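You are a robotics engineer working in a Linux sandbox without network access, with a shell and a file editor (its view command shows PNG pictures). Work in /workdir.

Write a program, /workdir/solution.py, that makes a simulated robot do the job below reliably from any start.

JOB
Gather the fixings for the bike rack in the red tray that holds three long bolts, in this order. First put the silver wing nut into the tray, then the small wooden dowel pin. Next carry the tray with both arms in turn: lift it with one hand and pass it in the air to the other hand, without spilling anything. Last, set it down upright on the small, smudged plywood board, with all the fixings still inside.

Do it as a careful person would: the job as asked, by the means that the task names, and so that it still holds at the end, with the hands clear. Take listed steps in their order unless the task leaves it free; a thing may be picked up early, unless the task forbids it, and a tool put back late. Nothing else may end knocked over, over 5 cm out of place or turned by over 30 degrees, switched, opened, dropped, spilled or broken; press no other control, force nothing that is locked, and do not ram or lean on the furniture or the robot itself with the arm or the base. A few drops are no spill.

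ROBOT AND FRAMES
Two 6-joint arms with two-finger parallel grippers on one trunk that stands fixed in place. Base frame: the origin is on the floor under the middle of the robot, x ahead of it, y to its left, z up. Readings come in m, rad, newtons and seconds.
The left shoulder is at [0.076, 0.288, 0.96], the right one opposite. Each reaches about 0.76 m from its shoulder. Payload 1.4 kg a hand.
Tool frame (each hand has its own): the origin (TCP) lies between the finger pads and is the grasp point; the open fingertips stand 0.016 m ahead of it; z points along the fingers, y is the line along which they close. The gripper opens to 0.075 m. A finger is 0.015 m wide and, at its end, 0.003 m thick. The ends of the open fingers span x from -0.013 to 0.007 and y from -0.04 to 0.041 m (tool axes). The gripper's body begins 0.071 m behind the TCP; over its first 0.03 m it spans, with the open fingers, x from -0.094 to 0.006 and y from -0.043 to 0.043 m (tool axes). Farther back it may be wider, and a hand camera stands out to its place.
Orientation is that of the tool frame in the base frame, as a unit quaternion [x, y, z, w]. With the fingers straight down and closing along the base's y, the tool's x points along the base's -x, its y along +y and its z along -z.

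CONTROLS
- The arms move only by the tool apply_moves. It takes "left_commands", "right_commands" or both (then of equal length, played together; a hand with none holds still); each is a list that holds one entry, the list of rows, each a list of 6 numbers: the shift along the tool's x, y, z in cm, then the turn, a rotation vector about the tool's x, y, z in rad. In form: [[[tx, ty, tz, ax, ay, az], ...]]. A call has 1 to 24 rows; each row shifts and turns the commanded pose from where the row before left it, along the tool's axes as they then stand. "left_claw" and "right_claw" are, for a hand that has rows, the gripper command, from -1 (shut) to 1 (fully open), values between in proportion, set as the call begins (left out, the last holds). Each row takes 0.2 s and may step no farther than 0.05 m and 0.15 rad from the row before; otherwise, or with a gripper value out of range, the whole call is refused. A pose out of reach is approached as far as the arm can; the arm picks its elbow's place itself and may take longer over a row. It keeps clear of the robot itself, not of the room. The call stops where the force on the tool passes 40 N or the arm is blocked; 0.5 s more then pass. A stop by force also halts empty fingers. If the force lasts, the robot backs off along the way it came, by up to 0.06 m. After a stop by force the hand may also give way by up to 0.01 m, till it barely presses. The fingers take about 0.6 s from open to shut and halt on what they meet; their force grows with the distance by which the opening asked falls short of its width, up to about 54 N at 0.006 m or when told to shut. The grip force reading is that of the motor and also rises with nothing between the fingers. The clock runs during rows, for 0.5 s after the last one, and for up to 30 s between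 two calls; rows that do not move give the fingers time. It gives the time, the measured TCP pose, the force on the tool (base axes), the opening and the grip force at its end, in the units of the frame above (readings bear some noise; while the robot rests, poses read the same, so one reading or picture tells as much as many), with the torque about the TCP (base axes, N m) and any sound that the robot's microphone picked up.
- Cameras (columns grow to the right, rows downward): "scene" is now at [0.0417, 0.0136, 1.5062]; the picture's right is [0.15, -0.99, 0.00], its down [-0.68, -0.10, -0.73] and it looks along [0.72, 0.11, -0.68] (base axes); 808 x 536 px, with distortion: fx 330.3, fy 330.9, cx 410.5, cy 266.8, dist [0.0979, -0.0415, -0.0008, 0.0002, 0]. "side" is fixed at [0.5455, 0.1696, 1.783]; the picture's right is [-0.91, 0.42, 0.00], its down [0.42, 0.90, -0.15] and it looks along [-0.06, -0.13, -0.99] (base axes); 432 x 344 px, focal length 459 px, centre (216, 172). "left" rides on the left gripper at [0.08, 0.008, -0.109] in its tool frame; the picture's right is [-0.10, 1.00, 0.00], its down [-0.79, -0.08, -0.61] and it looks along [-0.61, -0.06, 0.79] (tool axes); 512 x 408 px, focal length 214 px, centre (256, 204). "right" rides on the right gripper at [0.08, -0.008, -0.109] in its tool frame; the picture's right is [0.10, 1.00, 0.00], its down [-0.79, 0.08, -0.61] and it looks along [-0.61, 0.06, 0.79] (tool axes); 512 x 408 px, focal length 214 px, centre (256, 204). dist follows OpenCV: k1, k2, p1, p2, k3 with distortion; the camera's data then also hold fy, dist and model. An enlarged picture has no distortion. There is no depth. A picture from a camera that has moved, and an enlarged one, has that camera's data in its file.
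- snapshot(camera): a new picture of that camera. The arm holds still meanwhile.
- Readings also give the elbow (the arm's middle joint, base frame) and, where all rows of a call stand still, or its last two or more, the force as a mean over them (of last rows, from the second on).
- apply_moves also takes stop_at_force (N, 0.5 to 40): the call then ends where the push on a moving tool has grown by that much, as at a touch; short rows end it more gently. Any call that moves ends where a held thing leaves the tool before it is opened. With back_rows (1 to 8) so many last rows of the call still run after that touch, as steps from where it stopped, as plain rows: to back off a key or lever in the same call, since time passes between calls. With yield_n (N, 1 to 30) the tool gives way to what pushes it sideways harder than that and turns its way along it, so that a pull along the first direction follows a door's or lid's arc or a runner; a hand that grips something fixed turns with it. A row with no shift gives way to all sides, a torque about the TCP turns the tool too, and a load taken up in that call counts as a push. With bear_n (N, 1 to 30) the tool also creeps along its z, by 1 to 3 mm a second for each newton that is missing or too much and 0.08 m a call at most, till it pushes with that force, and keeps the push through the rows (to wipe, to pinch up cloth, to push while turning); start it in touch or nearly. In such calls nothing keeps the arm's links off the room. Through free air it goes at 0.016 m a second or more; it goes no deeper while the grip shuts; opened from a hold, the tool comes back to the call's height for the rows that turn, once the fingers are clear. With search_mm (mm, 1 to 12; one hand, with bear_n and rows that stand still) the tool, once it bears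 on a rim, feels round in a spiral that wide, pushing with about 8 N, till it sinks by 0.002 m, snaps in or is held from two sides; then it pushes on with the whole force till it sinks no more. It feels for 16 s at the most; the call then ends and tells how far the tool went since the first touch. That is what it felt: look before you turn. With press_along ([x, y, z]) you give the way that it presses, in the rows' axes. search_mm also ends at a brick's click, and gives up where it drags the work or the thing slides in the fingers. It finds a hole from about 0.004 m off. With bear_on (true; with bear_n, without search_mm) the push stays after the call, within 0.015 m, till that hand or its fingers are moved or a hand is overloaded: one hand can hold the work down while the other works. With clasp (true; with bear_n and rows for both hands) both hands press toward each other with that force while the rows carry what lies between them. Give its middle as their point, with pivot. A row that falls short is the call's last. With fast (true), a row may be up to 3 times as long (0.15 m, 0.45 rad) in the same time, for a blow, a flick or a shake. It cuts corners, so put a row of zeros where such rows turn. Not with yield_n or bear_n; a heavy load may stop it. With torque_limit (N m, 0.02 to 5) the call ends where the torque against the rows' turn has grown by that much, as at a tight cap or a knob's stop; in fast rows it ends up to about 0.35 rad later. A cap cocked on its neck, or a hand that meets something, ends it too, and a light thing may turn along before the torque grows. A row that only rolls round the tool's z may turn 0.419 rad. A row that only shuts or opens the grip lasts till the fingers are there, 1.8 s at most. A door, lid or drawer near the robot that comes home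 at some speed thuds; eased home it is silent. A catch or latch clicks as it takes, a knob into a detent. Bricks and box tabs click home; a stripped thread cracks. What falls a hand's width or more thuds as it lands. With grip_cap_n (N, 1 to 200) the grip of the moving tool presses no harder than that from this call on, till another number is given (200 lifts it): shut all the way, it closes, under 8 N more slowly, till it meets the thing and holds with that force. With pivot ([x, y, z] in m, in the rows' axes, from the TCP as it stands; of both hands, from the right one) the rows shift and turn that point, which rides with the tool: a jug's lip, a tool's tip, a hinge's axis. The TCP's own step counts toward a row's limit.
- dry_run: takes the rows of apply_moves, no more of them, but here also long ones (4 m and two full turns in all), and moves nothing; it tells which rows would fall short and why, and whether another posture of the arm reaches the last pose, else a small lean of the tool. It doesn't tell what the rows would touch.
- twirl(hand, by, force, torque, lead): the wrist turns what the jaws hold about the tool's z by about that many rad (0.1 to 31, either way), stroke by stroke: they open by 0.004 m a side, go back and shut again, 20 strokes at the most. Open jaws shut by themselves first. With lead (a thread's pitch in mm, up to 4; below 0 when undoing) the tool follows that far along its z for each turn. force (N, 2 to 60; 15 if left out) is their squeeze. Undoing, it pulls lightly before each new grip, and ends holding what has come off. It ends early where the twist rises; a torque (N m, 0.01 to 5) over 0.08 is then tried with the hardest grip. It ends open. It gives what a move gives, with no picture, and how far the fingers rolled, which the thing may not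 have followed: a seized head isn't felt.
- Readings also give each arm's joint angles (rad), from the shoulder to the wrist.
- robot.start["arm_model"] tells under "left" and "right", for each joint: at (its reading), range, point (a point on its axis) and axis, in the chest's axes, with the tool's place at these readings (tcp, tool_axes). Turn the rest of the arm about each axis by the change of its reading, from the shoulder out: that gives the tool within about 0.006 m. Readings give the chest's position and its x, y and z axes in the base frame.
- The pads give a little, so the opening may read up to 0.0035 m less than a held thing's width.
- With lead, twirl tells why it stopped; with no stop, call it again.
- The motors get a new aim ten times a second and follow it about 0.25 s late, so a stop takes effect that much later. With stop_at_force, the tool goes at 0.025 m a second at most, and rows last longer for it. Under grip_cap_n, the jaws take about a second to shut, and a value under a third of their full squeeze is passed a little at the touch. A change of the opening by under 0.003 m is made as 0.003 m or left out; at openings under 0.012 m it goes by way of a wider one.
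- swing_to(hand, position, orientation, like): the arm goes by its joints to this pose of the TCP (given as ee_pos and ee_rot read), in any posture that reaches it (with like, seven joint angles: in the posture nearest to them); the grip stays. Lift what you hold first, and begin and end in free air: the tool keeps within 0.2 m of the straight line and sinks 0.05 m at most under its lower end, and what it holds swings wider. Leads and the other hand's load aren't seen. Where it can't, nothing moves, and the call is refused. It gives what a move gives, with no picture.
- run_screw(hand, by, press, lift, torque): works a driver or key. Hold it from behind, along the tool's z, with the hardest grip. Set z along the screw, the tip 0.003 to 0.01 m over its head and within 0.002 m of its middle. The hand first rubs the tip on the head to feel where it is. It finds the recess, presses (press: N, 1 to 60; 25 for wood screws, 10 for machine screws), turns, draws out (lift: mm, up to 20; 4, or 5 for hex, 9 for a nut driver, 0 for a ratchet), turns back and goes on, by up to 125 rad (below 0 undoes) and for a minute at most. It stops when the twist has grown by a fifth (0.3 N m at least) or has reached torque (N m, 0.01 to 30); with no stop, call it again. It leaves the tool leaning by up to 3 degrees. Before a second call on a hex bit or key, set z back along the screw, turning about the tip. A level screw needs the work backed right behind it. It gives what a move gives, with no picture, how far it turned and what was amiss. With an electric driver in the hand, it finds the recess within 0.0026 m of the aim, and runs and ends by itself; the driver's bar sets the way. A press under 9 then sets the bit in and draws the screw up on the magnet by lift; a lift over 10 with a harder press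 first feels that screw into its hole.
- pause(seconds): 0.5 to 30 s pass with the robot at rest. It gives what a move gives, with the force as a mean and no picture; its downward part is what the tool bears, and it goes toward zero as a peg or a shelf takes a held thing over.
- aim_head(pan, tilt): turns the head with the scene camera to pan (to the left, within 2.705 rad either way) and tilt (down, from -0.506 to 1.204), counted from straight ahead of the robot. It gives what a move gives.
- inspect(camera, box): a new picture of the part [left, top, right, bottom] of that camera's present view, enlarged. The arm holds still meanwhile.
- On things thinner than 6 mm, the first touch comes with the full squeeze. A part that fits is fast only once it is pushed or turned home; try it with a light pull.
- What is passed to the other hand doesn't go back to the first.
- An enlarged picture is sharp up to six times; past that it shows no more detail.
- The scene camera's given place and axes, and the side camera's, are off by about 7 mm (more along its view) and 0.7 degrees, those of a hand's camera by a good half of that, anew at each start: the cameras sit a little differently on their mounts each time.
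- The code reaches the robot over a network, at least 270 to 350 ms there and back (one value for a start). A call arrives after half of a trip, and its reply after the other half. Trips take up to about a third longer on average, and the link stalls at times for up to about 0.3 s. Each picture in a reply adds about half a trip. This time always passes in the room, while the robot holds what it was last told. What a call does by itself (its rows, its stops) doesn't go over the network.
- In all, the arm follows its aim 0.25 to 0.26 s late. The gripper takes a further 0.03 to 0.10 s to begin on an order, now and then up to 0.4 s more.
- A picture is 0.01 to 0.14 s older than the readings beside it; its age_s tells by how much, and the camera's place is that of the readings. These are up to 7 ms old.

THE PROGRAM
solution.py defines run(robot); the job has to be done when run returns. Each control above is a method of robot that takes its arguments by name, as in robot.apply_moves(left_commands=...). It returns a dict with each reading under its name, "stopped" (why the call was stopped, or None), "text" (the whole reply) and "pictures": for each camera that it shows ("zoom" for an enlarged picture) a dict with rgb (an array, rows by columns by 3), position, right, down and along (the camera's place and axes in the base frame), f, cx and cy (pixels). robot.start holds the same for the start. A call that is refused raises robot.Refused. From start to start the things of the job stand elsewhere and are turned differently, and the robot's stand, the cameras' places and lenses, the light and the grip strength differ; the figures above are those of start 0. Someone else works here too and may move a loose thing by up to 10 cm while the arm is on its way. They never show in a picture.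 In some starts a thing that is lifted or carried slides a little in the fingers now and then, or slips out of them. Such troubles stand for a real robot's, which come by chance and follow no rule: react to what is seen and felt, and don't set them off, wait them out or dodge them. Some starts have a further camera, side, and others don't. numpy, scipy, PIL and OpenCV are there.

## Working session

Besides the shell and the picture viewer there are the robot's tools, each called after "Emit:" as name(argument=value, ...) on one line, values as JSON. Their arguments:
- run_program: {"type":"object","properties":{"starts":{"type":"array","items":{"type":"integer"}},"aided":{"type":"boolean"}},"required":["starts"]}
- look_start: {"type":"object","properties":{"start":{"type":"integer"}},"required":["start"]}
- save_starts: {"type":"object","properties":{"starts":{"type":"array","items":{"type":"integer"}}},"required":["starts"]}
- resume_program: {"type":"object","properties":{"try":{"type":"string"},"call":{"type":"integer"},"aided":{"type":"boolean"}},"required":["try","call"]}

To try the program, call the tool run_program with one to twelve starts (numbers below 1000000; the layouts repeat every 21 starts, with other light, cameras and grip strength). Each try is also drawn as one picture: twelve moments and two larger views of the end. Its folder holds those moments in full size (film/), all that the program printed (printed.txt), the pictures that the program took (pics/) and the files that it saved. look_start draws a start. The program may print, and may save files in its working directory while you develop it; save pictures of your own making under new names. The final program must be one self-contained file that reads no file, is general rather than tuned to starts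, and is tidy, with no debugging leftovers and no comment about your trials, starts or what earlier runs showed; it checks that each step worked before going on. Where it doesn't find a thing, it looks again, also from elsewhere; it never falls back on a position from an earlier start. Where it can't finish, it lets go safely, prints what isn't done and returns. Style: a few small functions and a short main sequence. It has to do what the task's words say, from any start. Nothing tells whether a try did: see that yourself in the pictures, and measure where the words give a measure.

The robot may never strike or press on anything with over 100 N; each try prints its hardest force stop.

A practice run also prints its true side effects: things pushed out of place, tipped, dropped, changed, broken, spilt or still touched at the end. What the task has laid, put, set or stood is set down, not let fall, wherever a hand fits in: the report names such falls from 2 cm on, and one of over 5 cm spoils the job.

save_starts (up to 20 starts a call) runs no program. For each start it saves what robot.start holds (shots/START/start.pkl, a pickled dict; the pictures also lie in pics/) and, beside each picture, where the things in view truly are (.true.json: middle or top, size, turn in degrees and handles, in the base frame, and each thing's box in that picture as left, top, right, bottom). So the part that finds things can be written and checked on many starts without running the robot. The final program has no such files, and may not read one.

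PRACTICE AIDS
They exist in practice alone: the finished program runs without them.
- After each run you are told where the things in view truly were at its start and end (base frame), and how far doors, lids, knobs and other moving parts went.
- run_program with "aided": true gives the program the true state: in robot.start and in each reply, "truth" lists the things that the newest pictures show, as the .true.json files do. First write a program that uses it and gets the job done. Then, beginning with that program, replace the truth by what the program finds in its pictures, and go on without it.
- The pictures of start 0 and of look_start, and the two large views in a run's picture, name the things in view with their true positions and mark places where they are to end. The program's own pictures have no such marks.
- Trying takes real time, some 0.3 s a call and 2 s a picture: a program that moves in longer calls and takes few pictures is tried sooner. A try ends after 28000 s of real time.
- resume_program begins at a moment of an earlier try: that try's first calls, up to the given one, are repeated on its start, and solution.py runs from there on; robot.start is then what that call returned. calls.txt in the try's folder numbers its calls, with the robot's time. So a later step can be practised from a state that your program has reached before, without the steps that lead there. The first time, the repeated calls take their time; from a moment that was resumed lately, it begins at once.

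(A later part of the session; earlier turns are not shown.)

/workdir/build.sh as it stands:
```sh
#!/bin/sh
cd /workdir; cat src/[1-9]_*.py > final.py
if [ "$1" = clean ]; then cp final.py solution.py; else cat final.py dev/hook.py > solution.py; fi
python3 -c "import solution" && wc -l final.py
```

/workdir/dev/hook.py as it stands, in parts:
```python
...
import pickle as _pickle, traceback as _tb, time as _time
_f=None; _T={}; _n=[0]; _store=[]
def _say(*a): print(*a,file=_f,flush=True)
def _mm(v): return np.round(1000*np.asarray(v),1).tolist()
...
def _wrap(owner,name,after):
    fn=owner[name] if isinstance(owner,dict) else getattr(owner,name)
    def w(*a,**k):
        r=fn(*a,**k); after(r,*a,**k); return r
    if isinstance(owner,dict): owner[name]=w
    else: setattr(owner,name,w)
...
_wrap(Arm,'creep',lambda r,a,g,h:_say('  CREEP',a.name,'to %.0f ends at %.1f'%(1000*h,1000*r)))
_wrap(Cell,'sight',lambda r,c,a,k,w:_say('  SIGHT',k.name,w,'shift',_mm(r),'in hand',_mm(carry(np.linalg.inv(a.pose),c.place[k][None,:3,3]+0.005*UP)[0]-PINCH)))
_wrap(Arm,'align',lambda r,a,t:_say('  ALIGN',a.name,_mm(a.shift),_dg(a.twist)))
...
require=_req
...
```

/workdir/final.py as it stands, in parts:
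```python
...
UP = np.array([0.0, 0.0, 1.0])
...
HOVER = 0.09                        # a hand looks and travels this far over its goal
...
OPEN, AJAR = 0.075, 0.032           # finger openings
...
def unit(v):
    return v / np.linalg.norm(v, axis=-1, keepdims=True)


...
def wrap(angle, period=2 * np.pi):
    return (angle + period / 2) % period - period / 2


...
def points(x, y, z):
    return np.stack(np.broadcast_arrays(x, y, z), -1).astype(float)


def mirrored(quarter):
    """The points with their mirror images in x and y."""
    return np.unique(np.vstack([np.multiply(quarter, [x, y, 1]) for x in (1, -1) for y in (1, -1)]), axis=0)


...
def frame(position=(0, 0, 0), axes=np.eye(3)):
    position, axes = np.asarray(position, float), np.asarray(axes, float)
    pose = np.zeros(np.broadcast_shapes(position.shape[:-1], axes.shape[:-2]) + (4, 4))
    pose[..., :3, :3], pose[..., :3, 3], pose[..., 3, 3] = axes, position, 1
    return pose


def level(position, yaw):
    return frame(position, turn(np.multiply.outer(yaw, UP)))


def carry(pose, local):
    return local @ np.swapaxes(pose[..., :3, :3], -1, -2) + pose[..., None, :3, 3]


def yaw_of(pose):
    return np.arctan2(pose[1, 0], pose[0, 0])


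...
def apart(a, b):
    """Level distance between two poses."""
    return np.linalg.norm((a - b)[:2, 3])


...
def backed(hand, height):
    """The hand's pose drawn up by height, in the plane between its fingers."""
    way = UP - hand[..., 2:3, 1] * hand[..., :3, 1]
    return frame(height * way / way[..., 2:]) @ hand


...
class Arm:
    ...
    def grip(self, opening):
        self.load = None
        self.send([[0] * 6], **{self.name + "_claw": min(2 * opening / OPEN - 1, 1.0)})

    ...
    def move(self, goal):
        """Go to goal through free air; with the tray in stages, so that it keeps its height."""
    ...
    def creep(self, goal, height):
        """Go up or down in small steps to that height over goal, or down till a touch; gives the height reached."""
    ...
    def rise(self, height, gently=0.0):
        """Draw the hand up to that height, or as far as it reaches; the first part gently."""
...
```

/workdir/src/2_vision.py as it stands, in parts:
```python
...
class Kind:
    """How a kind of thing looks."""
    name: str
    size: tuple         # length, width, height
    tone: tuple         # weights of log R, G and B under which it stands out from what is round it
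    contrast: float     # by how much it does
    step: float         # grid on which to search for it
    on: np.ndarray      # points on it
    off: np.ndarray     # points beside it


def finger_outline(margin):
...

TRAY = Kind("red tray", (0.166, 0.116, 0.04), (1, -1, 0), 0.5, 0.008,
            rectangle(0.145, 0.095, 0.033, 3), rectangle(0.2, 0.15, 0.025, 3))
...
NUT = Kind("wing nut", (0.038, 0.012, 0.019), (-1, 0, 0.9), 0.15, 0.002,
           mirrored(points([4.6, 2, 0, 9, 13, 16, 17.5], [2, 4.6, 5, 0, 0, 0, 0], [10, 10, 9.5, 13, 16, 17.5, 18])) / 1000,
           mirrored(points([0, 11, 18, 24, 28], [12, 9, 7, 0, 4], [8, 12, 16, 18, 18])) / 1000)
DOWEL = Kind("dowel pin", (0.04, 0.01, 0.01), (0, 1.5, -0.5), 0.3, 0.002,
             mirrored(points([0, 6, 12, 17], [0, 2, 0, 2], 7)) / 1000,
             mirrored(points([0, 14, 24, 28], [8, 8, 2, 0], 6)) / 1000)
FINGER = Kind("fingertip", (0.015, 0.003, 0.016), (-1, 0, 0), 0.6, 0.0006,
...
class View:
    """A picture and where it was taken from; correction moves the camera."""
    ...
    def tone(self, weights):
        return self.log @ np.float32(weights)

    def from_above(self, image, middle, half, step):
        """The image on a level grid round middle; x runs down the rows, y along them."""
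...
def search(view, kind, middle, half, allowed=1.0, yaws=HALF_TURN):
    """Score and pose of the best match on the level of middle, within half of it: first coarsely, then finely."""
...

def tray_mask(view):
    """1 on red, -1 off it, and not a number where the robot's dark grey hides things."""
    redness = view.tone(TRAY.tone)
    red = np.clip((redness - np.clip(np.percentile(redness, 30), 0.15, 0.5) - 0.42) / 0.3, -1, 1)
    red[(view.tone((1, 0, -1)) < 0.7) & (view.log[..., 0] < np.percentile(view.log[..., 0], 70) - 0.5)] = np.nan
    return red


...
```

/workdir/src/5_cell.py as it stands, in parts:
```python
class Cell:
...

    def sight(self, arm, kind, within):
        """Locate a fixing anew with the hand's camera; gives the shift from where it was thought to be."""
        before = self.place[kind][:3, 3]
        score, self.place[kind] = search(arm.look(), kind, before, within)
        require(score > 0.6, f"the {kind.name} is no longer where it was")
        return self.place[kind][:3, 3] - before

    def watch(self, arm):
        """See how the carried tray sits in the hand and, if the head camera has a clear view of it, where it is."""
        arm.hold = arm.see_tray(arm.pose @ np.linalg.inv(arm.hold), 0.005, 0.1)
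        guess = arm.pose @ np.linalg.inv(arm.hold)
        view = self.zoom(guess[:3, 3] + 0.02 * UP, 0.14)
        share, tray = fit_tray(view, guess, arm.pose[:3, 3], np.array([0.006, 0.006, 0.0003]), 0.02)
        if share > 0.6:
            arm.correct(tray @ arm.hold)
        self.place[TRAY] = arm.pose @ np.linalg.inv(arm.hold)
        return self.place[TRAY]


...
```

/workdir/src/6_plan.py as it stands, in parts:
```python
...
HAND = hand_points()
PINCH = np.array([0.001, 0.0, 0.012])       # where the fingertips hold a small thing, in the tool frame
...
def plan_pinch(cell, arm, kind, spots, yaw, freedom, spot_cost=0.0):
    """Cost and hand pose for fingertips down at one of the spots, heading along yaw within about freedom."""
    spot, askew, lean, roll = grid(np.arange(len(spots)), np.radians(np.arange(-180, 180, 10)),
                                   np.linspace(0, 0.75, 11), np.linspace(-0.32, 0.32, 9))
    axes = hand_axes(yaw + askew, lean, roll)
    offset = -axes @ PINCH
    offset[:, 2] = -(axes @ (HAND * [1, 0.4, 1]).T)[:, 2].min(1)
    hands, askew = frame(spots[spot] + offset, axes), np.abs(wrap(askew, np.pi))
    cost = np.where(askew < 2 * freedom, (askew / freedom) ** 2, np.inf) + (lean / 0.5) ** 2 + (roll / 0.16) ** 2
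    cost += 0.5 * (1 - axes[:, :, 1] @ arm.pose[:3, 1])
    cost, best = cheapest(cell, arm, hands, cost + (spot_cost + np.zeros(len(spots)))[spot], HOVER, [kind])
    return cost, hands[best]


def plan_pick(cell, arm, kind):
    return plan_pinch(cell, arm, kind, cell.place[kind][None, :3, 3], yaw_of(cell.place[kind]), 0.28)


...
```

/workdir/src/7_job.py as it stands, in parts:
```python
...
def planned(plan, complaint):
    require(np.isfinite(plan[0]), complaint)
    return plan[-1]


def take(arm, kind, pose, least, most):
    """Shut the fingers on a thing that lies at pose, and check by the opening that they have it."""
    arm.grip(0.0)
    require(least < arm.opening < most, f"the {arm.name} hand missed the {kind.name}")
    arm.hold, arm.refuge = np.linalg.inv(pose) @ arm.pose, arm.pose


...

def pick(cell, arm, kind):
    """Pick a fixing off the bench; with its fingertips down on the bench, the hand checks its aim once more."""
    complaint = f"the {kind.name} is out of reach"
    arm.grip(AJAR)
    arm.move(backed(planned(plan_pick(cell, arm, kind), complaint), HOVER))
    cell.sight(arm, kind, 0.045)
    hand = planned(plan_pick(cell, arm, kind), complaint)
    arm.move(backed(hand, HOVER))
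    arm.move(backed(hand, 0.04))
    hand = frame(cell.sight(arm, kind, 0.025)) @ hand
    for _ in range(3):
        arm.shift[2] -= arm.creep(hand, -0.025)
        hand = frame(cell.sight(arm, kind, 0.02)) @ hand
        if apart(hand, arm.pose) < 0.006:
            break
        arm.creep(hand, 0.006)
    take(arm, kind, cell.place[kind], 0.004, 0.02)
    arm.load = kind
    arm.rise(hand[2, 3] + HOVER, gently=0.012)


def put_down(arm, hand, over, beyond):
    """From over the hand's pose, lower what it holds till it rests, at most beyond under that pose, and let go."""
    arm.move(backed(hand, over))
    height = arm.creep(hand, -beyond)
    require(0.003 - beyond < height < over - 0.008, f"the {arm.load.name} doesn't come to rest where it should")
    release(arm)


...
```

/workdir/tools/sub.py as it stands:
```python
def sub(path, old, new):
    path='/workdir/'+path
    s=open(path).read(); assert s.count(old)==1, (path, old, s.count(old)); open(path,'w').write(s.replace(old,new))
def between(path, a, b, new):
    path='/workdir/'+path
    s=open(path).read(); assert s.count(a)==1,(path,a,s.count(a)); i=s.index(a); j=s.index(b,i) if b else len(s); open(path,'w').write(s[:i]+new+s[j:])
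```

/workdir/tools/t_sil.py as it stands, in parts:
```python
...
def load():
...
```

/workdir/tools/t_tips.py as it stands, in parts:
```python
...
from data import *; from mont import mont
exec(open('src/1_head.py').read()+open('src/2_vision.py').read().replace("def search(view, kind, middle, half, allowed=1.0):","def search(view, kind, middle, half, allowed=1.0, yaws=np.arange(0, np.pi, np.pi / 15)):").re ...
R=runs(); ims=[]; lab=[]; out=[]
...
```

```bash
cd /workdir/tools && cat > /tmp/e2.py <<'EOF'
from sub import *
sub('src/2_vision.py','''    off: np.ndarray     # points beside it
''','''    off: np.ndarray     # points beside it
    parts: tuple = ()   # corners of the convex parts that make it up
''')
sub('src/2_vision.py','''TRAY = Kind("red tray"''','''def nut_parts():
    """A tapered hub with two oval wings that rise outward."""
    oval = (0.0095 * CIRCLE.real + 0.003j * CIRCLE.imag) * np.exp(0.65j) + 0.0108 + 0.0132j
    hub = [points(radius * CIRCLE.real, radius * CIRCLE.imag, z) for radius, z in ((0.0063, 0), (0.0055, 0.01))]
    wings = [[points(end * oval.real, y, oval.imag) for y in (-0.001, 0.001)] for end in (1, -1)]
    return tuple(np.vstack(part) for part in (hub, *wings))


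CIRCLE = np.exp(2j * np.pi * np.arange(16) / 16)
TRAY = Kind("red tray"''')
sub('src/2_vision.py','''[8, 12, 16, 18, 18])) / 1000)''','''[8, 12, 16, 18, 18])) / 1000, nut_parts())''')
sub('src/2_vision.py','''             mirrored(points([0, 14, 24, 28], [8, 8, 2, 0], 6)) / 1000)''','''             mirrored(points([0, 14, 24, 28], [8, 8, 2, 0], 6)) / 1000,
             (mirrored(points(20, 5 * CIRCLE.real, 5 + 5 * CIRCLE.imag)) / 1000,))''')
sub('src/2_vision.py','''def tray_mask(view):''','''def fit_fixing(view, kind, rough):
    """Pose near rough at which a fixing's silhouette covers most of what stands out there."""
    step, size, middle = 0.0005, 64, rough[:3, 3] + kind.size[2] / 2 * UP
    patch = view.from_above(view.tone(kind.tone), middle, 0.052, step)
    patch -= np.median(patch)
    patch = np.clip(patch / (0.3 * np.percentile(patch[size:-size, size:-size], 95)) - 1, -1, 1)
    camera, yaws, covers = view.pose[:3, 3], np.radians(np.arange(0, 180, 3)), []
    for pose in level(rough[:3, 3], yaws):
        silhouette = np.zeros((2 * size + 1, 2 * size + 1), np.uint8)
        for part in kind.parts:
            rays = carry(pose, part) - camera
            corners = (camera - middle + rays * (middle - camera)[2] / rays[:, 2:])[:, 1::-1] / step + size
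            cv2.fillConvexPoly(silhouette, cv2.convexHull(np.int32(16 * corners)), 255, cv2.LINE_AA, 4)
        covers.append(cv2.matchTemplate(patch, np.float32(silhouette), cv2.TM_CCORR))
    best, *place = np.unravel_index(np.argmax(covers), np.shape(covers))
    return level(rough[:3, 3] + step * np.r_[np.subtract(place, len(covers[0]) // 2), 0], yaws[best])


def tray_mask(view):''')
EOF
PYTHONPATH=. python3 /tmp/e2.py; cd ..; ./build.sh; cat > tools/t_fix.py <<'EOF'
import sys; sys.path.insert(0,'/workdir')
import pickle, numpy as np, cv2, time
from final import *
seen={}; R={}; ims=[]
for e in pickle.load(open('/tmp/all.pkl','rb')):
    d,_,n,pic,corr,name,mid,half,T=e
    if half==0.02 or name!=sys.argv[1]: continue
    seen[d,name]=seen.get((d,name),0)+1
    if seen[d,name]>(10 if d.endswith('43') else 2): continue
    kind=NUT if name=='wing nut' else DOWEL
    v=View(pic,corr); s,p=search(v,kind,mid,max(half,0.03))
    if s<.6: continue
    t=time.process_time(); q=fit_fixing(v,kind,p); t=time.process_time()-t; y=np.radians(T[name][1]); a=unit((p-v.pose)[:2,3]); dd=1000*(q-p)[:2,3]
    R.setdefault(name,[]).append((np.degrees(abs(wrap(yaw_of(p)-y,np.pi))),np.degrees(abs(wrap(yaw_of(q)-y,np.pi))),dd@a,np.cross(np.r_[a,0],np.r_[dd,0])[2],t))
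    if abs(R[name][-1][3])>2.5 or R[name][-1][1]>8 or abs(dd@a)>5: print(d,n,half,np.round(R[name][-1],1))
for k,r in R.items(): print(k,len(r)); print(np.percentile(r,[0,10,50,90,100],axis=0).round(1))
EOF
python3 tools/t_fix.py 'dowel pin' > /tmp/a.txt & python3 tools/t_fix.py 'wing nut' > /tmp/b.txt; wait; cat /tmp/a.txt /tmp/b.txt
```

```text
897 final.py
runs/012_start22 11 0.025 [ 1.7 33.   2.  28.2  0.7]
runs/013_start21 10 0.025 [  1.7  12.   12.9 -25.2   0.7]
runs/013_start25 16 0.025 [  1.7   1.  -10.8 -26.1   0.7]
runs/013_start27 9 0.045 [  1.3  42.   -1.6 -25.    0.7]
runs/013_start27 10 0.025 [  0.7  78.   -9.5 -18.6   0.7]
dowel pin 50
[[  0.    0.  -10.8 -26.1   0.6]
 [  0.1   0.   -1.5  -0.7   0.7]
 [  0.9   1.   -0.4  -0.2   0.7]
 [  1.7   4.    2.3   0.3   0.8]
 [  4.8  78.   12.9  28.2   0.8]]
runs/013_start21 4 0.025 [10.5  3.   6.   0.   0.7]
runs/013_start24 4 0.025 [ 1.4  0.   6.7 -0.3  0.6]
runs/013_start25 4 0.025 [ 4.   4.   5.4 -0.1  0.6]
runs/013_start27 4 0.025 [5.1 5.  5.4 0.3 0.7]
runs/014_start23 4 0.025 [15.   0.   8.2 -1.6  0.6]
runs/014_start24 4 0.025 [ 0.   3.  10.  -0.2  0.6]
runs/014_start33 4 0.025 [18.6  1.   8.  -2.   0.6]
runs/015_start24 4 0.025 [ 8.5  0.   6.4 -0.1  0.7]
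runs/015_start33 4 0.025 [15.8  1.   6.3 -1.5  0.6]
runs/015_start42 4 0.025 [11.1  0.   5.7  0.2  0.8]
runs/015_start43 7 0.045 [38.4 11.   7.3 -2.4  0.8]
runs/015_start43 8 0.025 [39.6 11.  16.5 -1.6  0.8]
runs/015_start43 14 0.045 [35.8  6.   7.1  2.1  0.8]
runs/015_start43 15 0.025 [72.2  9.  14.9 -0.9  0.8]
runs/015_start43 19 0.045 [39.  11.   7.5  1.5  0.6]
runs/015_start43 20 0.025 [72.8  5.  15.5 -1.5  0.8]
runs/015_start43 24 0.045 [40.8 10.   8.2 -2.7  0.8]
runs/015_start43 25 0.025 [71.   7.  17.   1.4  0.7]
runs/015_start45 4 0.025 [ 9.4  0.   6.4 -0.2  0.7]
runs/015_start46 4 0.025 [ 0.8  7.   5.1 -0.3  0.6]
wing nut 71
[[ 0.   0.   0.5 -2.7  0.6]
 [ 0.3  0.   1.2 -1.5  0.6]
 [ 1.9  2.   2.1 -0.1  0.7]
 [35.8  7.   8.   0.5  0.8]
 [72.8 11.  17.   2.1  0.8]]
```

```bash
cd /workdir/tools && cat > /tmp/e3.py <<'EOF'
from sub import *
sub('src/2_vision.py','''    parts: tuple = ()   # corners of the convex parts that make it up
''','')
between('src/2_vision.py','def nut_parts():','TRAY = Kind("red tray"','')
sub('src/2_vision.py',''' / 1000, nut_parts())''',''' / 1000)''')
sub('src/2_vision.py',''' / 1000,
             (mirrored(points(20, 5 * CIRCLE.real, 5 + 5 * CIRCLE.imag)) / 1000,))''',''' / 1000)''')
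between('src/2_vision.py','def fit_fixing(','def tray_mask(view):','''def nut_parts():
    """Corners of the wing nut's convex parts: a tapered hub and two oval wings that rise outward."""
    circle = np.exp(2j * np.pi * np.arange(16) / 16)
    oval = (9.5 * circle.real + 3j * circle.imag) * np.exp(0.65j) + 10.8 + 13.2j
    hub = [points(radius * circle.real, radius * circle.imag, z) for radius, z in ((6.3, 0), (5.5, 10))]
    wings = [[points(end * oval.real, y, oval.imag) for y in (-1, 1)] for end in (1, -1)]
    return [np.vstack(part) / 1000 for part in (hub, *wings)]


def fit_nut(view, rough):
    """The pose near rough at which the wing nut's silhouette fits best; this holds in a slanting view too."""
    step, size, middle = 0.0005, 64, rough[:3, 3] + 0.01 * UP
    patch = view.from_above(view.tone(NUT.tone), middle, 0.052, step)
    patch -= np.median(patch)
    patch = np.clip(patch / (0.3 * np.percentile(patch[size:-size, size:-size], 95)) - 1, -1, 1)
    camera, yaws, fits = view.pose[:3, 3] - middle, np.radians(np.arange(0, 180, 3)), []
    for pose in level(rough[:3, 3] - middle, yaws):
        shape = np.zeros((2 * size + 1, 2 * size + 1), np.uint8)
        for part in nut_parts():
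            rays = carry(pose, part) - camera
            corners = (camera - rays * camera[2] / rays[:, 2:])[:, 1::-1] / step + size
            cv2.fillConvexPoly(shape, cv2.convexHull(np.int32(16 * corners)), 255, cv2.LINE_AA, 4)
        rim = cv2.dilate(shape, np.ones((11, 11))) - shape
        fits.append(cv2.matchTemplate(patch, np.float32(shape - rim / 2), cv2.TM_CCORR))
    best, *place = np.unravel_index(np.argmax(fits), np.shape(fits))
    return level(rough[:3, 3] + step * np.r_[np.subtract(place, len(fits[0]) // 2), 0], yaws[best])


''')
between('src/5_cell.py','    def sight(self','    def watch(','''    def sight(self, arm, kind, within):
        """Locate a fixing anew with the hand's camera; gives the line of sight to it, scaled to rise by one."""
        view = arm.look()
        score, pose = search(view, kind, self.place[kind][:3, 3], within)
        require(score > 0.6, f"the {kind.name} is no longer where it was")
        self.place[kind] = fit_nut(view, pose) if kind is NUT else pose
        line = (view.pose - self.place[kind])[:3, 3] - kind.size[2] / 2 * UP
        return line / line[2]

''')
sub('src/6_plan.py','(HAND * [1, 0.4, 1])','(HAND * [1, 0.4 if arm.load else 1, 1])')
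sub('src/6_plan.py','''    cost = np.where(askew < 2 * freedom, (askew / freedom) ** 2, np.inf) + (lean''','''    cost = (askew / freedom) ** 2 + (lean''')
between('src/7_job.py','def pick(cell','def put_down(','''def aim_at(cell, arm, kind):
    """Bring the open hand close over a fixing; gives its pose for gripping and its camera's line of sight."""
    for look in (True, False):
        hand = planned(plan_pick(cell, arm, kind), f"the {kind.name} is out of reach")
        arm.move(backed(hand, HOVER))
        if look:
            cell.sight(arm, kind, 0.045)
    lay = cell.place[kind]
    arm.grip(max(AJAR, 0.018 + kind.size[0] * abs(hand[:3, 1] @ lay[:3, 0])))
    arm.move(backed(hand, 0.04))
    line = cell.sight(arm, kind, 0.025)
    require(abs(wrap(yaw_of(cell.place[kind]) - yaw_of(lay), np.pi)) < 0.4, f"the {kind.name} has turned")
    return frame((cell.place[kind] - lay)[:3, 3]) @ hand, line


def pick(cell, arm, kind):
    """Pick a fixing off the bench. The height at which the fingertips touch tells how far off the camera saw it."""
    arm.grip(AJAR)
    hand, line = aim_at(cell, arm, kind)
    hand = frame(arm.creep(hand, -0.025) * line) @ hand
    if apart(hand, arm.pose) > (0.004 if kind is NUT else 0.01):
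        arm.creep(hand, 0.006)
        arm.creep(hand, -0.012)
    take(arm, kind, cell.place[kind], 0.0011, 0.045)
    arm.load = kind
    arm.rise(hand[2, 3] + HOVER, gently=0.012)


''')
sub('dev/hook.py',"""_wrap(Cell,'sight',lambda r,c,a,k,w:_say('  SIGHT',k.name,w,'shift',_mm(r),'in hand',_mm(carry(np.linalg.inv(a.pose),c.place[k][None,:3,3]+0.005*UP)[0]-PINCH)))""",
"""_wrap(Cell,'sight',lambda r,c,a,k,w:_say('  SIGHT',k.name,w,'at',_mm(c.place[k][:3,3]),'yaw %.0f'%np.degrees(yaw_of(c.place[k])),'line',r.round(2)))
def _take(r,a,k,p,*_):
    if k is not TRAY:
        _n[0]+=1; cv2.imwrite('held_%02d.jpg'%_n[0],a.robot.snapshot(camera=a.name)['pictures'][a.name]['rgb'][100:260,176:336,::-1]); _say('  HELD #%d'%_n[0],k.name,a.opening)
if DEV_HELD: _wrap(_g,'take',_take)""")
sub('dev/hook.py',"_f=None;","DEV_HELD=True\n_f=None;")
EOF
PYTHONPATH=. python3 /tmp/e3.py; cd ..; ./build.sh; sed -i 's/fit_fixing(v,kind,p)/fit_nut(v,p)/' tools/t_fix.py; python3 tools/t_fix.py 'wing nut' | tail -22
```

```text
905 final.py
runs/015_start24 3 0.045 [ 2.2  9.   2.9 -0.6  0.7]
runs/015_start24 4 0.025 [ 8.5  0.   6.4 -0.1  0.7]
runs/015_start33 4 0.025 [15.8  1.   6.3 -1.5  0.9]
runs/015_start42 4 0.025 [11.1  0.   6.1  0.5  0.8]
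runs/015_start43 7 0.045 [38.4 14.   7.3 -1.9  0.8]
runs/015_start43 8 0.025 [39.6 11.  15.4 -1.9  0.8]
runs/015_start43 14 0.045 [35.8 12.   7.   1.4  0.7]
runs/015_start43 15 0.025 [72.2 12.  13.8 -1.1  0.7]
runs/015_start43 19 0.045 [39.  17.   7.3  0.8  0.7]
runs/015_start43 20 0.025 [72.8  8.  14.4 -1.7  0.7]
runs/015_start43 24 0.045 [40.8 13.   7.7 -2.6  0.6]
runs/015_start43 25 0.025 [71.  10.  15.5  1.4  0.8]
runs/015_start45 3 0.045 [ 1.4  9.   2.8 -0.7  0.7]
runs/015_start45 4 0.025 [ 9.4  0.   6.4 -0.2  0.6]
runs/015_start46 3 0.045 [ 0.7 10.   2.  -0.6  0.7]
runs/015_start46 4 0.025 [ 0.8  7.   5.1 -0.3  0.6]
wing nut 71
[[ 0.   0.   0.5 -2.6  0.6]
 [ 0.3  0.   1.2 -1.6  0.7]
 [ 1.9  2.   2.2 -0.1  0.8]
 [35.8 10.   7.7  0.6  0.8]
 [72.8 17.  15.5  1.4  0.9]]
```

```bash
cd /workdir && sed -i 's/rim = cv2.dilate(shape, np.ones((11, 11))) - shape/rim = cv2.dilate(shape, np.ones((17, 17))) - cv2.dilate(shape, np.ones((9, 9)))/' src/2_vision.py && ./build.sh && python3 tools/t_fix.py 'wing nut' | tail -6
```

```text
905 final.py
wing nut 71
[[ 0.   0.   0.5 -3.2  0.6]
 [ 0.3  0.   1.1 -1.5  0.6]
 [ 1.9  2.   2.  -0.   0.7]
 [35.8  7.   7.7  0.5  0.8]
 [72.8 11.  17.   2.3  0.9]]
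```

Emit:
run_program(starts=[24,33,39,41,42,43,45,46,47,23], aided=true)

```text
start 24: the program ran to its end; ended at 377 s after 292 calls; force stops 0; side effects: none; picture: runs/016_start24/film.png
truly, at the start (base frame, m): wing nut middle [0.545, -0.044, 0.772], turned -48.0 degrees; bolt tray middle [0.629, 0.117, 0.782], turned -95.0 degrees; dowel pin middle [0.459, -0.017, 0.767], turned -15.0 degrees; rough plywood blank middle [0.509, -0.27, 0.771], turned -71.0 degrees; long bolt middle [0.601, 0.117, 0.773], turned -95.0 degrees; long bolt middle [0.629, 0.119, 0.773], turned 85.0 degrees
truly, at the end (base frame, m): wing nut middle [0.492, -0.246, 0.793], turned 23.0 degrees; bolt tray middle [0.505, -0.265, 0.8], turned -71.0 degrees; dowel pin middle [0.511, -0.276, 0.794], turned 5.0 degrees; rough plywood blank middle [0.509, -0.27, 0.771], turned -71.0 degrees; long bolt middle [0.482, -0.277, 0.791], turned -69.0 degrees; long bolt middle [0.521, -0.257, 0.791], turned 110.0 degrees; long bolt middle [0.534, -0.258, 0.791], turned -69.0 degrees
truly, parts that move: bench cupboard door turns from 0 (shut) to 105 (open) degrees: 0 at the start, 0 to 0 on the way, 0 at the end; top bench drawer slides from 0 (shut) to 400 (open) mm: 0 at the start, 0 to 0 on the way, 0 at the end
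Setback: the wing nut is no longer where it was
Done.

start 33: the program ran to its end; ended at 386 s after 299 calls; force stops 0; side effects: none; picture: runs/016_start33/film.png
truly, at the start (base frame, m): wing nut middle [0.543, -0.012, 0.772], turned 8.0 degrees; bolt tray middle [0.605, 0.214, 0.782], turned 95.0 degrees; dowel pin middle [0.465, 0.225, 0.767], turned -31.0 degrees; rough plywood blank middle [0.5, -0.274, 0.771], turned -143.0 degrees; long bolt middle [0.577, 0.214, 0.773], turned 96.0 degrees; long bolt middle [0.605, 0.212, 0.773], turned -84.0 degrees; long bolt middle [0.633, 0.219, 0.773], turned 96.0 degrees
truly, at the end (base frame, m): wing nut middle [0.494, -0.277, 0.791], turned -22.0 degrees; bolt tray middle [0.503, -0.272, 0.8], turned 36.0 degrees; dowel pin middle [0.518, -0.251, 0.798], turned -62.0 degrees; rough plywood blank middle [0.5, -0.274, 0.771], turned -143.0 degrees; long bolt middle [0.517, -0.29, 0.791], turned 31.0 degrees; long bolt middle [0.496, -0.263, 0.791], turned -160.0 degrees; long bolt middle [0.486, -0.244, 0.791], turned 31.0 degrees
truly, parts that move: bench cupboard door turns from 0 (shut) to 105 (open) degrees: 0 at the start, 0 to 0 on the way, 0 at the end; top bench drawer slides from 0 (shut) to 400 (open) mm: 0 at the start, 0 to 0 on the way, 0 at the end
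Setback: the dowel pin is no longer where it was
Done.

start 39: the program ran to its end; ended at 436 s after 278 calls; force stops 1, the hardest at 40 N; side effects: dowel on the floor; picture: runs/016_start39/film.png
truly, at the start (base frame, m): wing nut middle [0.485, -0.04, 0.772], turned -93.0 degrees; bolt tray middle [0.591, 0.16, 0.782], turned 121.0 degrees; dowel pin middle [0.439, 0.017, 0.767], turned -110.0 degrees; rough plywood blank middle [0.54, -0.323, 0.771], turned -30.0 degrees; long bolt middle [0.566, 0.148, 0.773], turned 121.0 degrees; long bolt middle [0.592, 0.158, 0.773], turned -59.0 degrees; long bolt middle [0.614, 0.176, 0.773], turned 121.0 degrees
truly, at the end (base frame, m): wing nut middle [0.601, 0.186, 0.776], turned -59.0 degrees; bolt tray middle [0.597, 0.158, 0.782], turned 120.0 degrees; dowel pin middle [0.409, 0.205, 0.005], turned 105.0 degrees; rough plywood blank middle [0.54, -0.323, 0.771], turned -30.0 degrees
truly, parts that move: bench cupboard door turns from 0 (shut) to 105 (open) degrees: 0 at the start, 0 to 0 on the way, -0 at the end; top bench drawer slides from 0 (shut) to 400 (open) mm: 0 at the start, 0 to 0 on the way, 0 at the end
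Setback: the left arm stopped: stopped in row 1 (left hand): the force on the tool passed its limit at 40 N (the readings are from after the stop); the commanded pose is now the measured one
Setback: the dowel pin is nowhere to be seen
Setback: the dowel pin is nowhere to be seen
Setback: the dowel pin is out of reach
Setback: the dowel pin is nowhere to be seen
Not done: dowel pin in the tray; tray passed over and set on the board

start 41: the program ran to its end; ended at 294 s after 234 calls; force stops 0; side effects: none; picture: runs/016_start41/film.png
truly, at the start (base frame, m): wing nut middle [0.536, 0.082, 0.772], turned -27.0 degrees; bolt tray middle [0.448, 0.343, 0.782], turned 67.0 degrees; dowel pin middle [0.503, 0.177, 0.767], turned -147.0 degrees; rough plywood blank middle [0.425, -0.151, 0.771], turned -100.0 degrees; long bolt middle [0.423, 0.356, 0.773], turned 67.0 degrees; long bolt middle [0.447, 0.341, 0.773], turned -113.0 degrees; long bolt middle [0.475, 0.334, 0.773], turned 67.0 degrees
truly, at the end (base frame, m): wing nut middle [0.416, -0.125, 0.793], turned -56.0 degrees; bolt tray middle [0.431, -0.149, 0.8], turned 80.0 degrees; dowel pin middle [0.437, -0.175, 0.789], turned -105.0 degrees; rough plywood blank middle [0.425, -0.151, 0.771], turned -100.0 degrees; plywood strip middle [0.665, 0.612, 0.784], turned -90.0 degrees; long bolt middle [0.399, -0.141, 0.791], turned 81.0 degrees; plywood strip middle [0.665, 0.613, 0.769], turned -90.0 degrees; long bolt middle [0.423, -0.15, 0.791], turned -109.0 degrees; long bolt middle [0.466, -0.154, 0.79], turned 79.0 degrees
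truly, parts that move: top bench drawer slides from 0 (shut) to 400 (open) mm: 0 at the start, 0 to 0 on the way, 0 at the end; bench cupboard door turns from 0 (shut) to 105 (open) degrees: 0 at the start, 0 to 0 on the way, 0 at the end
Done.

start 42: the program ran to its end; ended at 344 s after 256 calls; force stops 0; side effects: none; picture: runs/016_start42/film.png
truly, at the start (base frame, m): wing nut middle [0.604, 0.082, 0.772], turned 129.0 degrees; bolt tray middle [0.587, 0.252, 0.782], turned -117.0 degrees; dowel pin middle [0.549, 0.029, 0.767], turned 102.0 degrees; rough plywood blank middle [0.628, -0.113, 0.771], turned -136.0 degrees; long bolt middle [0.561, 0.262, 0.773], turned -117.0 degrees; long bolt middle [0.588, 0.254, 0.773], turned 63.0 degrees; long bolt middle [0.611, 0.237, 0.773], turned -117.0 degrees
truly, at the end (base frame, m): wing nut middle [0.599, -0.106, 0.791], turned 86.0 degrees; bolt tray middle [0.639, -0.109, 0.8], turned -135.0 degrees; dowel pin middle [0.635, -0.129, 0.789], turned -141.0 degrees; rough plywood blank middle [0.626, -0.177, 0.771], turned -135.0 degrees
truly, parts that move: bench cupboard door turns from 0 (shut) to 105 (open) degrees: 0 at the start, 0 to 0 on the way, 0 at the end
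Done.

start 43: the program ran to its end; ended at 567 s after 427 calls; force stops 0; side effects: none; picture: runs/016_start43/film.png
truly, at the start (base frame, m): wing nut middle [0.535, -0.02, 0.772], turned 59.0 degrees; bolt tray middle [0.56, 0.191, 0.782], turned 67.0 degrees; dowel pin middle [0.423, 0.243, 0.767], turned 57.0 degrees; rough plywood blank middle [0.594, -0.179, 0.771], turned -136.0 degrees; long bolt middle [0.535, 0.204, 0.773], turned 67.0 degrees; long bolt middle [0.559, 0.189, 0.773], turned -113.0 degrees; long bolt middle [0.587, 0.182, 0.773], turned 67.0 degrees
truly, at the end (base frame, m): wing nut middle [0.627, -0.219, 0.792], turned -6.0 degrees; bolt tray middle [0.655, -0.226, 0.793], turned 44.0 degrees; dowel pin middle [0.655, -0.265, 0.775], turned 37.0 degrees; rough plywood blank middle [0.595, -0.179, 0.771], turned -136.0 degrees; plywood strip middle [0.665, 0.583, 0.784], turned -90.0 degrees; plywood strip middle [0.665, 0.584, 0.769], turned -90.0 degrees
truly, parts that move: bench cupboard door turns from 0 (shut) to 105 (open) degrees: 0 at the start, 0 to 0 on the way, 0 at the end; top bench drawer slides from 0 (shut) to 400 (open) mm: 0 at the start, 0 to 0 on the way, 0 at the end
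Setback: the tray isn't on the middle of the board
Setback: the red tray doesn't come to rest where it should
Setback: the red tray doesn't come to rest where it should
Setback: the tray isn't where it was
Setback: the tray isn't where it was
Not done: tray passed over and set on the board

start 45: the program ran to its end; ended at 355 s after 262 calls; force stops 0; side effects: none; picture: runs/016_start45/film.png
truly, at the start (base frame, m): wing nut middle [0.545, -0.044, 0.772], turned -48.0 degrees; bolt tray middle [0.629, 0.117, 0.782], turned -95.0 degrees; dowel pin middle [0.459, -0.017, 0.767], turned -15.0 degrees; rough plywood blank middle [0.509, -0.27, 0.771], turned -71.0 degrees; long bolt middle [0.601, 0.117, 0.773], turned -95.0 degrees; long bolt middle [0.629, 0.119, 0.773], turned 85.0 degrees; long bolt middle [0.657, 0.112, 0.773], turned -95.0 degrees
truly, at the end (base frame, m): wing nut middle [0.489, -0.253, 0.793], turned 14.0 degrees; bolt tray middle [0.509, -0.269, 0.8], turned -71.0 degrees; dowel pin middle [0.526, -0.255, 0.798], turned 5.0 degrees; rough plywood blank middle [0.509, -0.27, 0.771], turned -71.0 degrees; long bolt middle [0.479, -0.282, 0.791], turned -74.0 degrees; long bolt middle [0.508, -0.267, 0.791], turned 101.0 degrees; long bolt middle [0.533, -0.264, 0.791], turned -74.0 degrees
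truly, parts that move: bench cupboard door turns from 0 (shut) to 105 (open) degrees: 0 at the start, 0 to 0 on the way, 0 at the end; top bench drawer slides from 0 (shut) to 400 (open) mm: 0 at the start, 0 to 0 on the way, 0 at the end
Done.

start 46: the program ran to its end; ended at 402 s after 305 calls; force stops 0; side effects: none; picture: runs/016_start46/film.png
truly, at the start (base frame, m): wing nut middle [0.537, -0.03, 0.772], turned 125.0 degrees; bolt tray middle [0.583, 0.14, 0.782], turned 101.0 degrees; dowel pin middle [0.486, 0.16, 0.767], turned 62.0 degrees; rough plywood blank middle [0.496, -0.163, 0.771], turned -8.0 degrees; long bolt middle [0.555, 0.137, 0.773], turned 101.0 degrees; long bolt middle [0.583, 0.138, 0.773], turned -79.0 degrees; long bolt middle [0.61, 0.148, 0.773], turned 101.0 degrees
truly, at the end (base frame, m): wing nut middle [0.482, -0.14, 0.793], turned 172.0 degrees; bolt tray middle [0.496, -0.164, 0.8], turned 166.0 degrees; dowel pin middle [0.457, -0.156, 0.797], turned -127.0 degrees; rough plywood blank middle [0.496, -0.163, 0.771], turned -8.0 degrees; long bolt middle [0.486, -0.186, 0.791], turned 171.0 degrees; long bolt middle [0.495, -0.166, 0.791], turned -4.0 degrees
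truly, parts that move: bench cupboard door turns from 0 (shut) to 105 (open) degrees: 0 at the start, 0 to 0 on the way, 0 at the end
Setback: the dowel pin is no longer where it was
Done.

start 47: the program ran to its end; ended at 337 s after 248 calls; force stops 0; side effects: none; picture: runs/016_start47/film.png
truly, at the start (base frame, m): wing nut middle [0.456, 0.103, 0.772], turned 95.0 degrees; bolt tray middle [0.597, 0.149, 0.782], turned -172.0 degrees; dowel pin middle [0.461, 0.305, 0.767], turned 133.0 degrees; rough plywood blank middle [0.583, -0.113, 0.771], turned -50.0 degrees; long bolt middle [0.591, 0.176, 0.773], turned -172.0 degrees; long bolt middle [0.599, 0.149, 0.773], turned 8.0 degrees; long bolt middle [0.599, 0.121, 0.773], turned -172.0 degrees
truly, at the end (base frame, m): wing nut middle [0.601, -0.097, 0.793], turned 97.0 degrees; bolt tray middle [0.59, -0.112, 0.8], turned 129.0 degrees; dowel pin middle [0.587, -0.114, 0.789], turned 128.0 degrees; rough plywood blank middle [0.583, -0.113, 0.771], turned -50.0 degrees
truly, parts that move: bench cupboard door turns from 0 (shut) to 105 (open) degrees: 0 at the start, 0 to 0 on the way, 0 at the end; top bench drawer slides from 0 (shut) to 400 (open) mm: 0 at the start, 0 to 0 on the way, 0 at the end
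Done.

start 23: the program ran to its end; ended at 352 s after 262 calls; force stops 0; side effects: none; picture: runs/016_start23/film.png
truly, at the start (base frame, m): wing nut middle [0.567, 0.032, 0.772], turned 12.0 degrees; bolt tray middle [0.674, 0.163, 0.782], turned -97.0 degrees; dowel pin middle [0.55, 0.241, 0.767], turned 32.0 degrees; rough plywood blank middle [0.543, -0.076, 0.771], turned -3.0 degrees; long bolt middle [0.646, 0.164, 0.773], turned -97.0 degrees; long bolt middle [0.674, 0.165, 0.773], turned 83.0 degrees; long bolt middle [0.702, 0.157, 0.773], turned -97.0 degrees
truly, at the end (base frame, m): wing nut middle [0.562, -0.059, 0.795], turned -77.0 degrees; bolt tray middle [0.545, -0.079, 0.8], turned -165.0 degrees; dowel pin middle [0.547, -0.071, 0.796], turned -75.0 degrees; rough plywood blank middle [0.543, -0.076, 0.771], turned -3.0 degrees
truly, parts that move: top bench drawer slides from 0 (shut) to 400 (open) mm: 0 at the start, 0 to 0 on the way, 0 at the end; bench cupboard door turns from 0 (shut) to 105 (open) degrees: 0 at the start, 0 to 0 on the way, 0 at the end
Done.
```

```bash
cd /workdir && n=$(grep -n '!!' runs/016_start39/trace.txt | head -1 | cut -d: -f1); sed -n "$((n-42)),$((n+12))p" runs/016_start39/trace.txt | cut -c1-210
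```

```text
  FIT #8 share 0.87 at [606.9, 160.7, 761.7] yaw 120.0 tilt [0.5, 0.0] moved [-2.6, 1.0, -0.3] [-0.0, 0.5, -6.0]
  GONE_IN dowel pin False 0
  SEARCH  plywood board 0.97 [543.2, -318.1, 762.0] yaw 150
  SEARCH  dowel pin 0.57 [518.4, -269.4, 762.0] yaw 17
  SEARCH  dowel pin 0.98 [445.8, 19.1, 762.0] yaw 72
  PLAN plan_pick left 0.1 [0.446, 0.02, 0.777] y72 l-0 r0
  PLAN plan_release left 3.1 [0.582, 0.171, 0.784] y20 l17 r-5
  PLAN plan_pick right 0.9 [0.445, 0.018, 0.778] y72 l13 r0
  PLAN plan_release right inf [0.601, 0.135, 0.786] y120 l-0 r-18
  PLAN plan_release left 3.1 [0.582, 0.171, 0.784] y20 l17 r-5
  91 t135 l [0.579, 0.178, 0.874] y20 l17 r-5 err [2.6, 3.3, 9.9] [-0.6, -0.6, 0.4] room 0.18 op 0.0236 F [-10.2, 3.5, -1.1]
  92 t136 l [0.579, 0.178, 0.874] y20 l17 r-5 err [0.6, -3.2, 3.0] [-0.0, -0.4, -0.2] room 0.18 op 0.0236 F [6.9, -1.7, 2.6]
  FIT #9 share 0.90 at [609.0, 159.0, 759.5] yaw 119.5 tilt [-1.0, 0.5] moved [2.3, -1.6, -2.5] [-0.5, -1.0, -0.6]
  ALIGN left [9.0, 2.5, 2.7] [1.8, 1.0, -1.6]
  PLAN plan_release left 3.0 [0.582, 0.171, 0.784] y20 l17 r-5
  94 t138 l [0.579, 0.178, 0.874] y20 l17 r-5 err [-3.1, 0.4, -12.4] [0.7, 1.3, 0.5] room 0.22 op 0.0236 F [5.4, -1.4, 0.3]
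  95 t140 l [0.579, 0.178, 0.874] y20 l17 r-5 err [-1.7, -0.6, -7.5] [0.0, 0.8, -0.2] room 0.22 op 0.0236 F [-1.5, 0.0, -3.7]
  96 t141 l [0.579, 0.178, 0.874] y20 l17 r-5 err [0.2, -0.7, 2.7] [-0.1, -0.2, -0.2] room 0.22 op 0.0236 F [4.7, -0.8, -1.3]
  97 GRIP left 0.032 -> 0.0323 0.0
  PLAN plan_pick left 0.2 [0.446, 0.02, 0.777] y72 l-0 r0
  98 t145 l [0.446, 0.02, 0.867] y72 l-0 r0 err [4.5, 4.5, 0.6] [0.2, -0.7, 0.3] room 0.24 op 0.0323 F [7.7, -3.1, -1.3]
  99 t146 l [0.446, 0.02, 0.867] y72 l-0 r0 err [-1.9, -0.1, 0.1] [0.3, 0.1, 0.1] room 0.24 op 0.0323 F [0.8, 0.4, -1.0]
  SEARCH #10 dowel pin 0.99 [444.3, 21.3, 762.0] yaw 72
  SIGHT dowel pin 0.045 at [444.3, 21.3, 762.0] yaw 72 line [-0.15 -0.34  1.  ]
  PLAN plan_pick left 0.0 [0.445, 0.022, 0.777] y72 l-0 r0
  101 t148 l [0.445, 0.022, 0.867] y72 l-0 r0 err [0.5, -1.9, -0.0] [-0.1, -0.1, -0.3] room 0.24 op 0.0323 F [5.9, -4.1, 0.1]
  102 GRIP left 0.032 -> 0.0323 0.2
  103 t150 l [0.445, 0.022, 0.817] y72 l-0 r0 err [1.5, -2.4, 14.6] [-0.8, -1.1, 0.2] room 0.24 op 0.0323 F [-3.8, 2.6, 1.8]
  104 t151 l [0.445, 0.022, 0.817] y72 l-0 r0 err [-3.0, 0.1, -4.3] [0.3, 0.5, -0.2] room 0.24 op 0.0323 F [0.0, -1.5, 1.2]
  SEARCH #11 dowel pin 1.00 [446.8, 23.0, 762.0] yaw 72
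  SIGHT dowel pin 0.025 at [446.8, 23.0, 762.0] yaw 72 line [-0.23 -0.45  1.  ]
  106 t153 l [0.447, 0.024, 0.807] y72 l-0 r0 err [-3.0, -1.1, -0.4] [0.3, 0.4, -0.1] room 0.24 op 0.0323 F [-4.0, 0.9, 1.8]
  107 t154 l [0.447, 0.024, 0.8] y72 l-0 r0 err [3.9, -0.9, 3.0] [-0.6, -0.8, 0.2] room 0.24 op 0.0323 F [-1.2, 0.5, 1.8]
  108 t155 l [0.447, 0.024, 0.797] y72 l-0 r0 err [-0.9, 1.4, -2.7] [0.0, 0.3, 0.1] room 0.24 op 0.0323 F [0.3, 0.1, 1.3]
  109 t156 l [0.447, 0.024, 0.789] y72 l-0 r0 err [-1.0, -0.5, 0.1] [0.1, 0.2, -0.1] room 0.24 op 0.0323 F [-3.0, 2.3, 1.3]
  110 t157 l [0.447, 0.024, 0.783] y72 l-0 r0 err [1.9, -0.4, 2.5] [-0.1, -0.0, 0.0] room 0.24 op 0.0323 F [0.4, -1.5, 1.4]
  111 t158 l [0.447, 0.024, 0.779] y72 l-0 r0 err [1.5, -1.3, 2.1] [-0.3, -0.3, -0.1] room 0.24 op 0.0323 F [2.5, -1.2, 4.5]
  112 t159 l [0.447, 0.024, 0.775] y72 l-0 r0 err [1.1, -1.8, 5.1] [-0.4, -0.5, -0.1] room 0.24 op 0.0323 F [-1.5, 0.9, 6.7]
  113 t160 l [0.448, 0.022, 0.788] y72 l-0 r-1 err [-0.2, 0.0, -7.1] [-0.0, -0.0, -0.0] room 0.24 op 0.0323 F [4.1, -2.2, 1.3]
  CREEP left to -25 ends at 3.4
      TRUTH dowel pin [0.429, 0.017, 0.767] -110.0 16
   TEXT apply_moves stopped in row 1 (left hand): the force on the tool passed its limit at 40 N (the readings are from after the stop); the commanded pose is now the measured one stops so far: 1, the hardest a
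!! SETBACK the left arm stopped: stopped in row 1 (left hand): the force on the tool passed its limit at 40 N (the readings are from after the stop); the commanded pose is now the measured one
      TRUTH dowel pin [0.449, 0.133, 0.1] -84.0 106
   TEXT apply_moves None heard: thud stops so far: 1, the hardest at 40 N
  115 GRIP left 0.032 -> 0.0315 0.0
      TRUTH dowel pin [0.409, 0.205, 0.005] 105.0 144
   TEXT apply_moves None stops so far: 1, the hardest at 40 N
  116 t164 l [0.443, 0.024, 0.788] y71 l-1 r1 err [-1.9, 0.8, -5.7] [0.2, 0.3, -0.2] room 0.25 op 0.0315 F [2.2, -1.9, -1.8]
   TEXT apply_moves None stops so far: 1, the hardest at 40 N
  117 t165 l [0.443, 0.024, 0.789] y71 l-1 r1 err [-2.2, 1.4, -2.7] [0.6, 0.8, 0.0] room 0.25 op 0.0315 F [-0.4, 0.4, -2.1]
   TEXT apply_moves None stops so far: 1, the hardest at 40 N
  118 t166 l [0.443, 0.024, 0.792] y71 l-1 r1 err [2.2, -1.5, 2.1] [-0.3, -0.6, 0.2] room 0.25 op 0.0315 F [4.0, -2.6, -1.4]
   TEXT apply_moves None stops so far: 1, the hardest at 40 N
  119 t167 l [0.443, 0.024, 0.8] y71 l-1 r1 err [-2.3, 1.4, -4.0] [0.3, 0.4, 0.3] room 0.25 op 0.0315 F [1.8, -1.4, -3.0]
```

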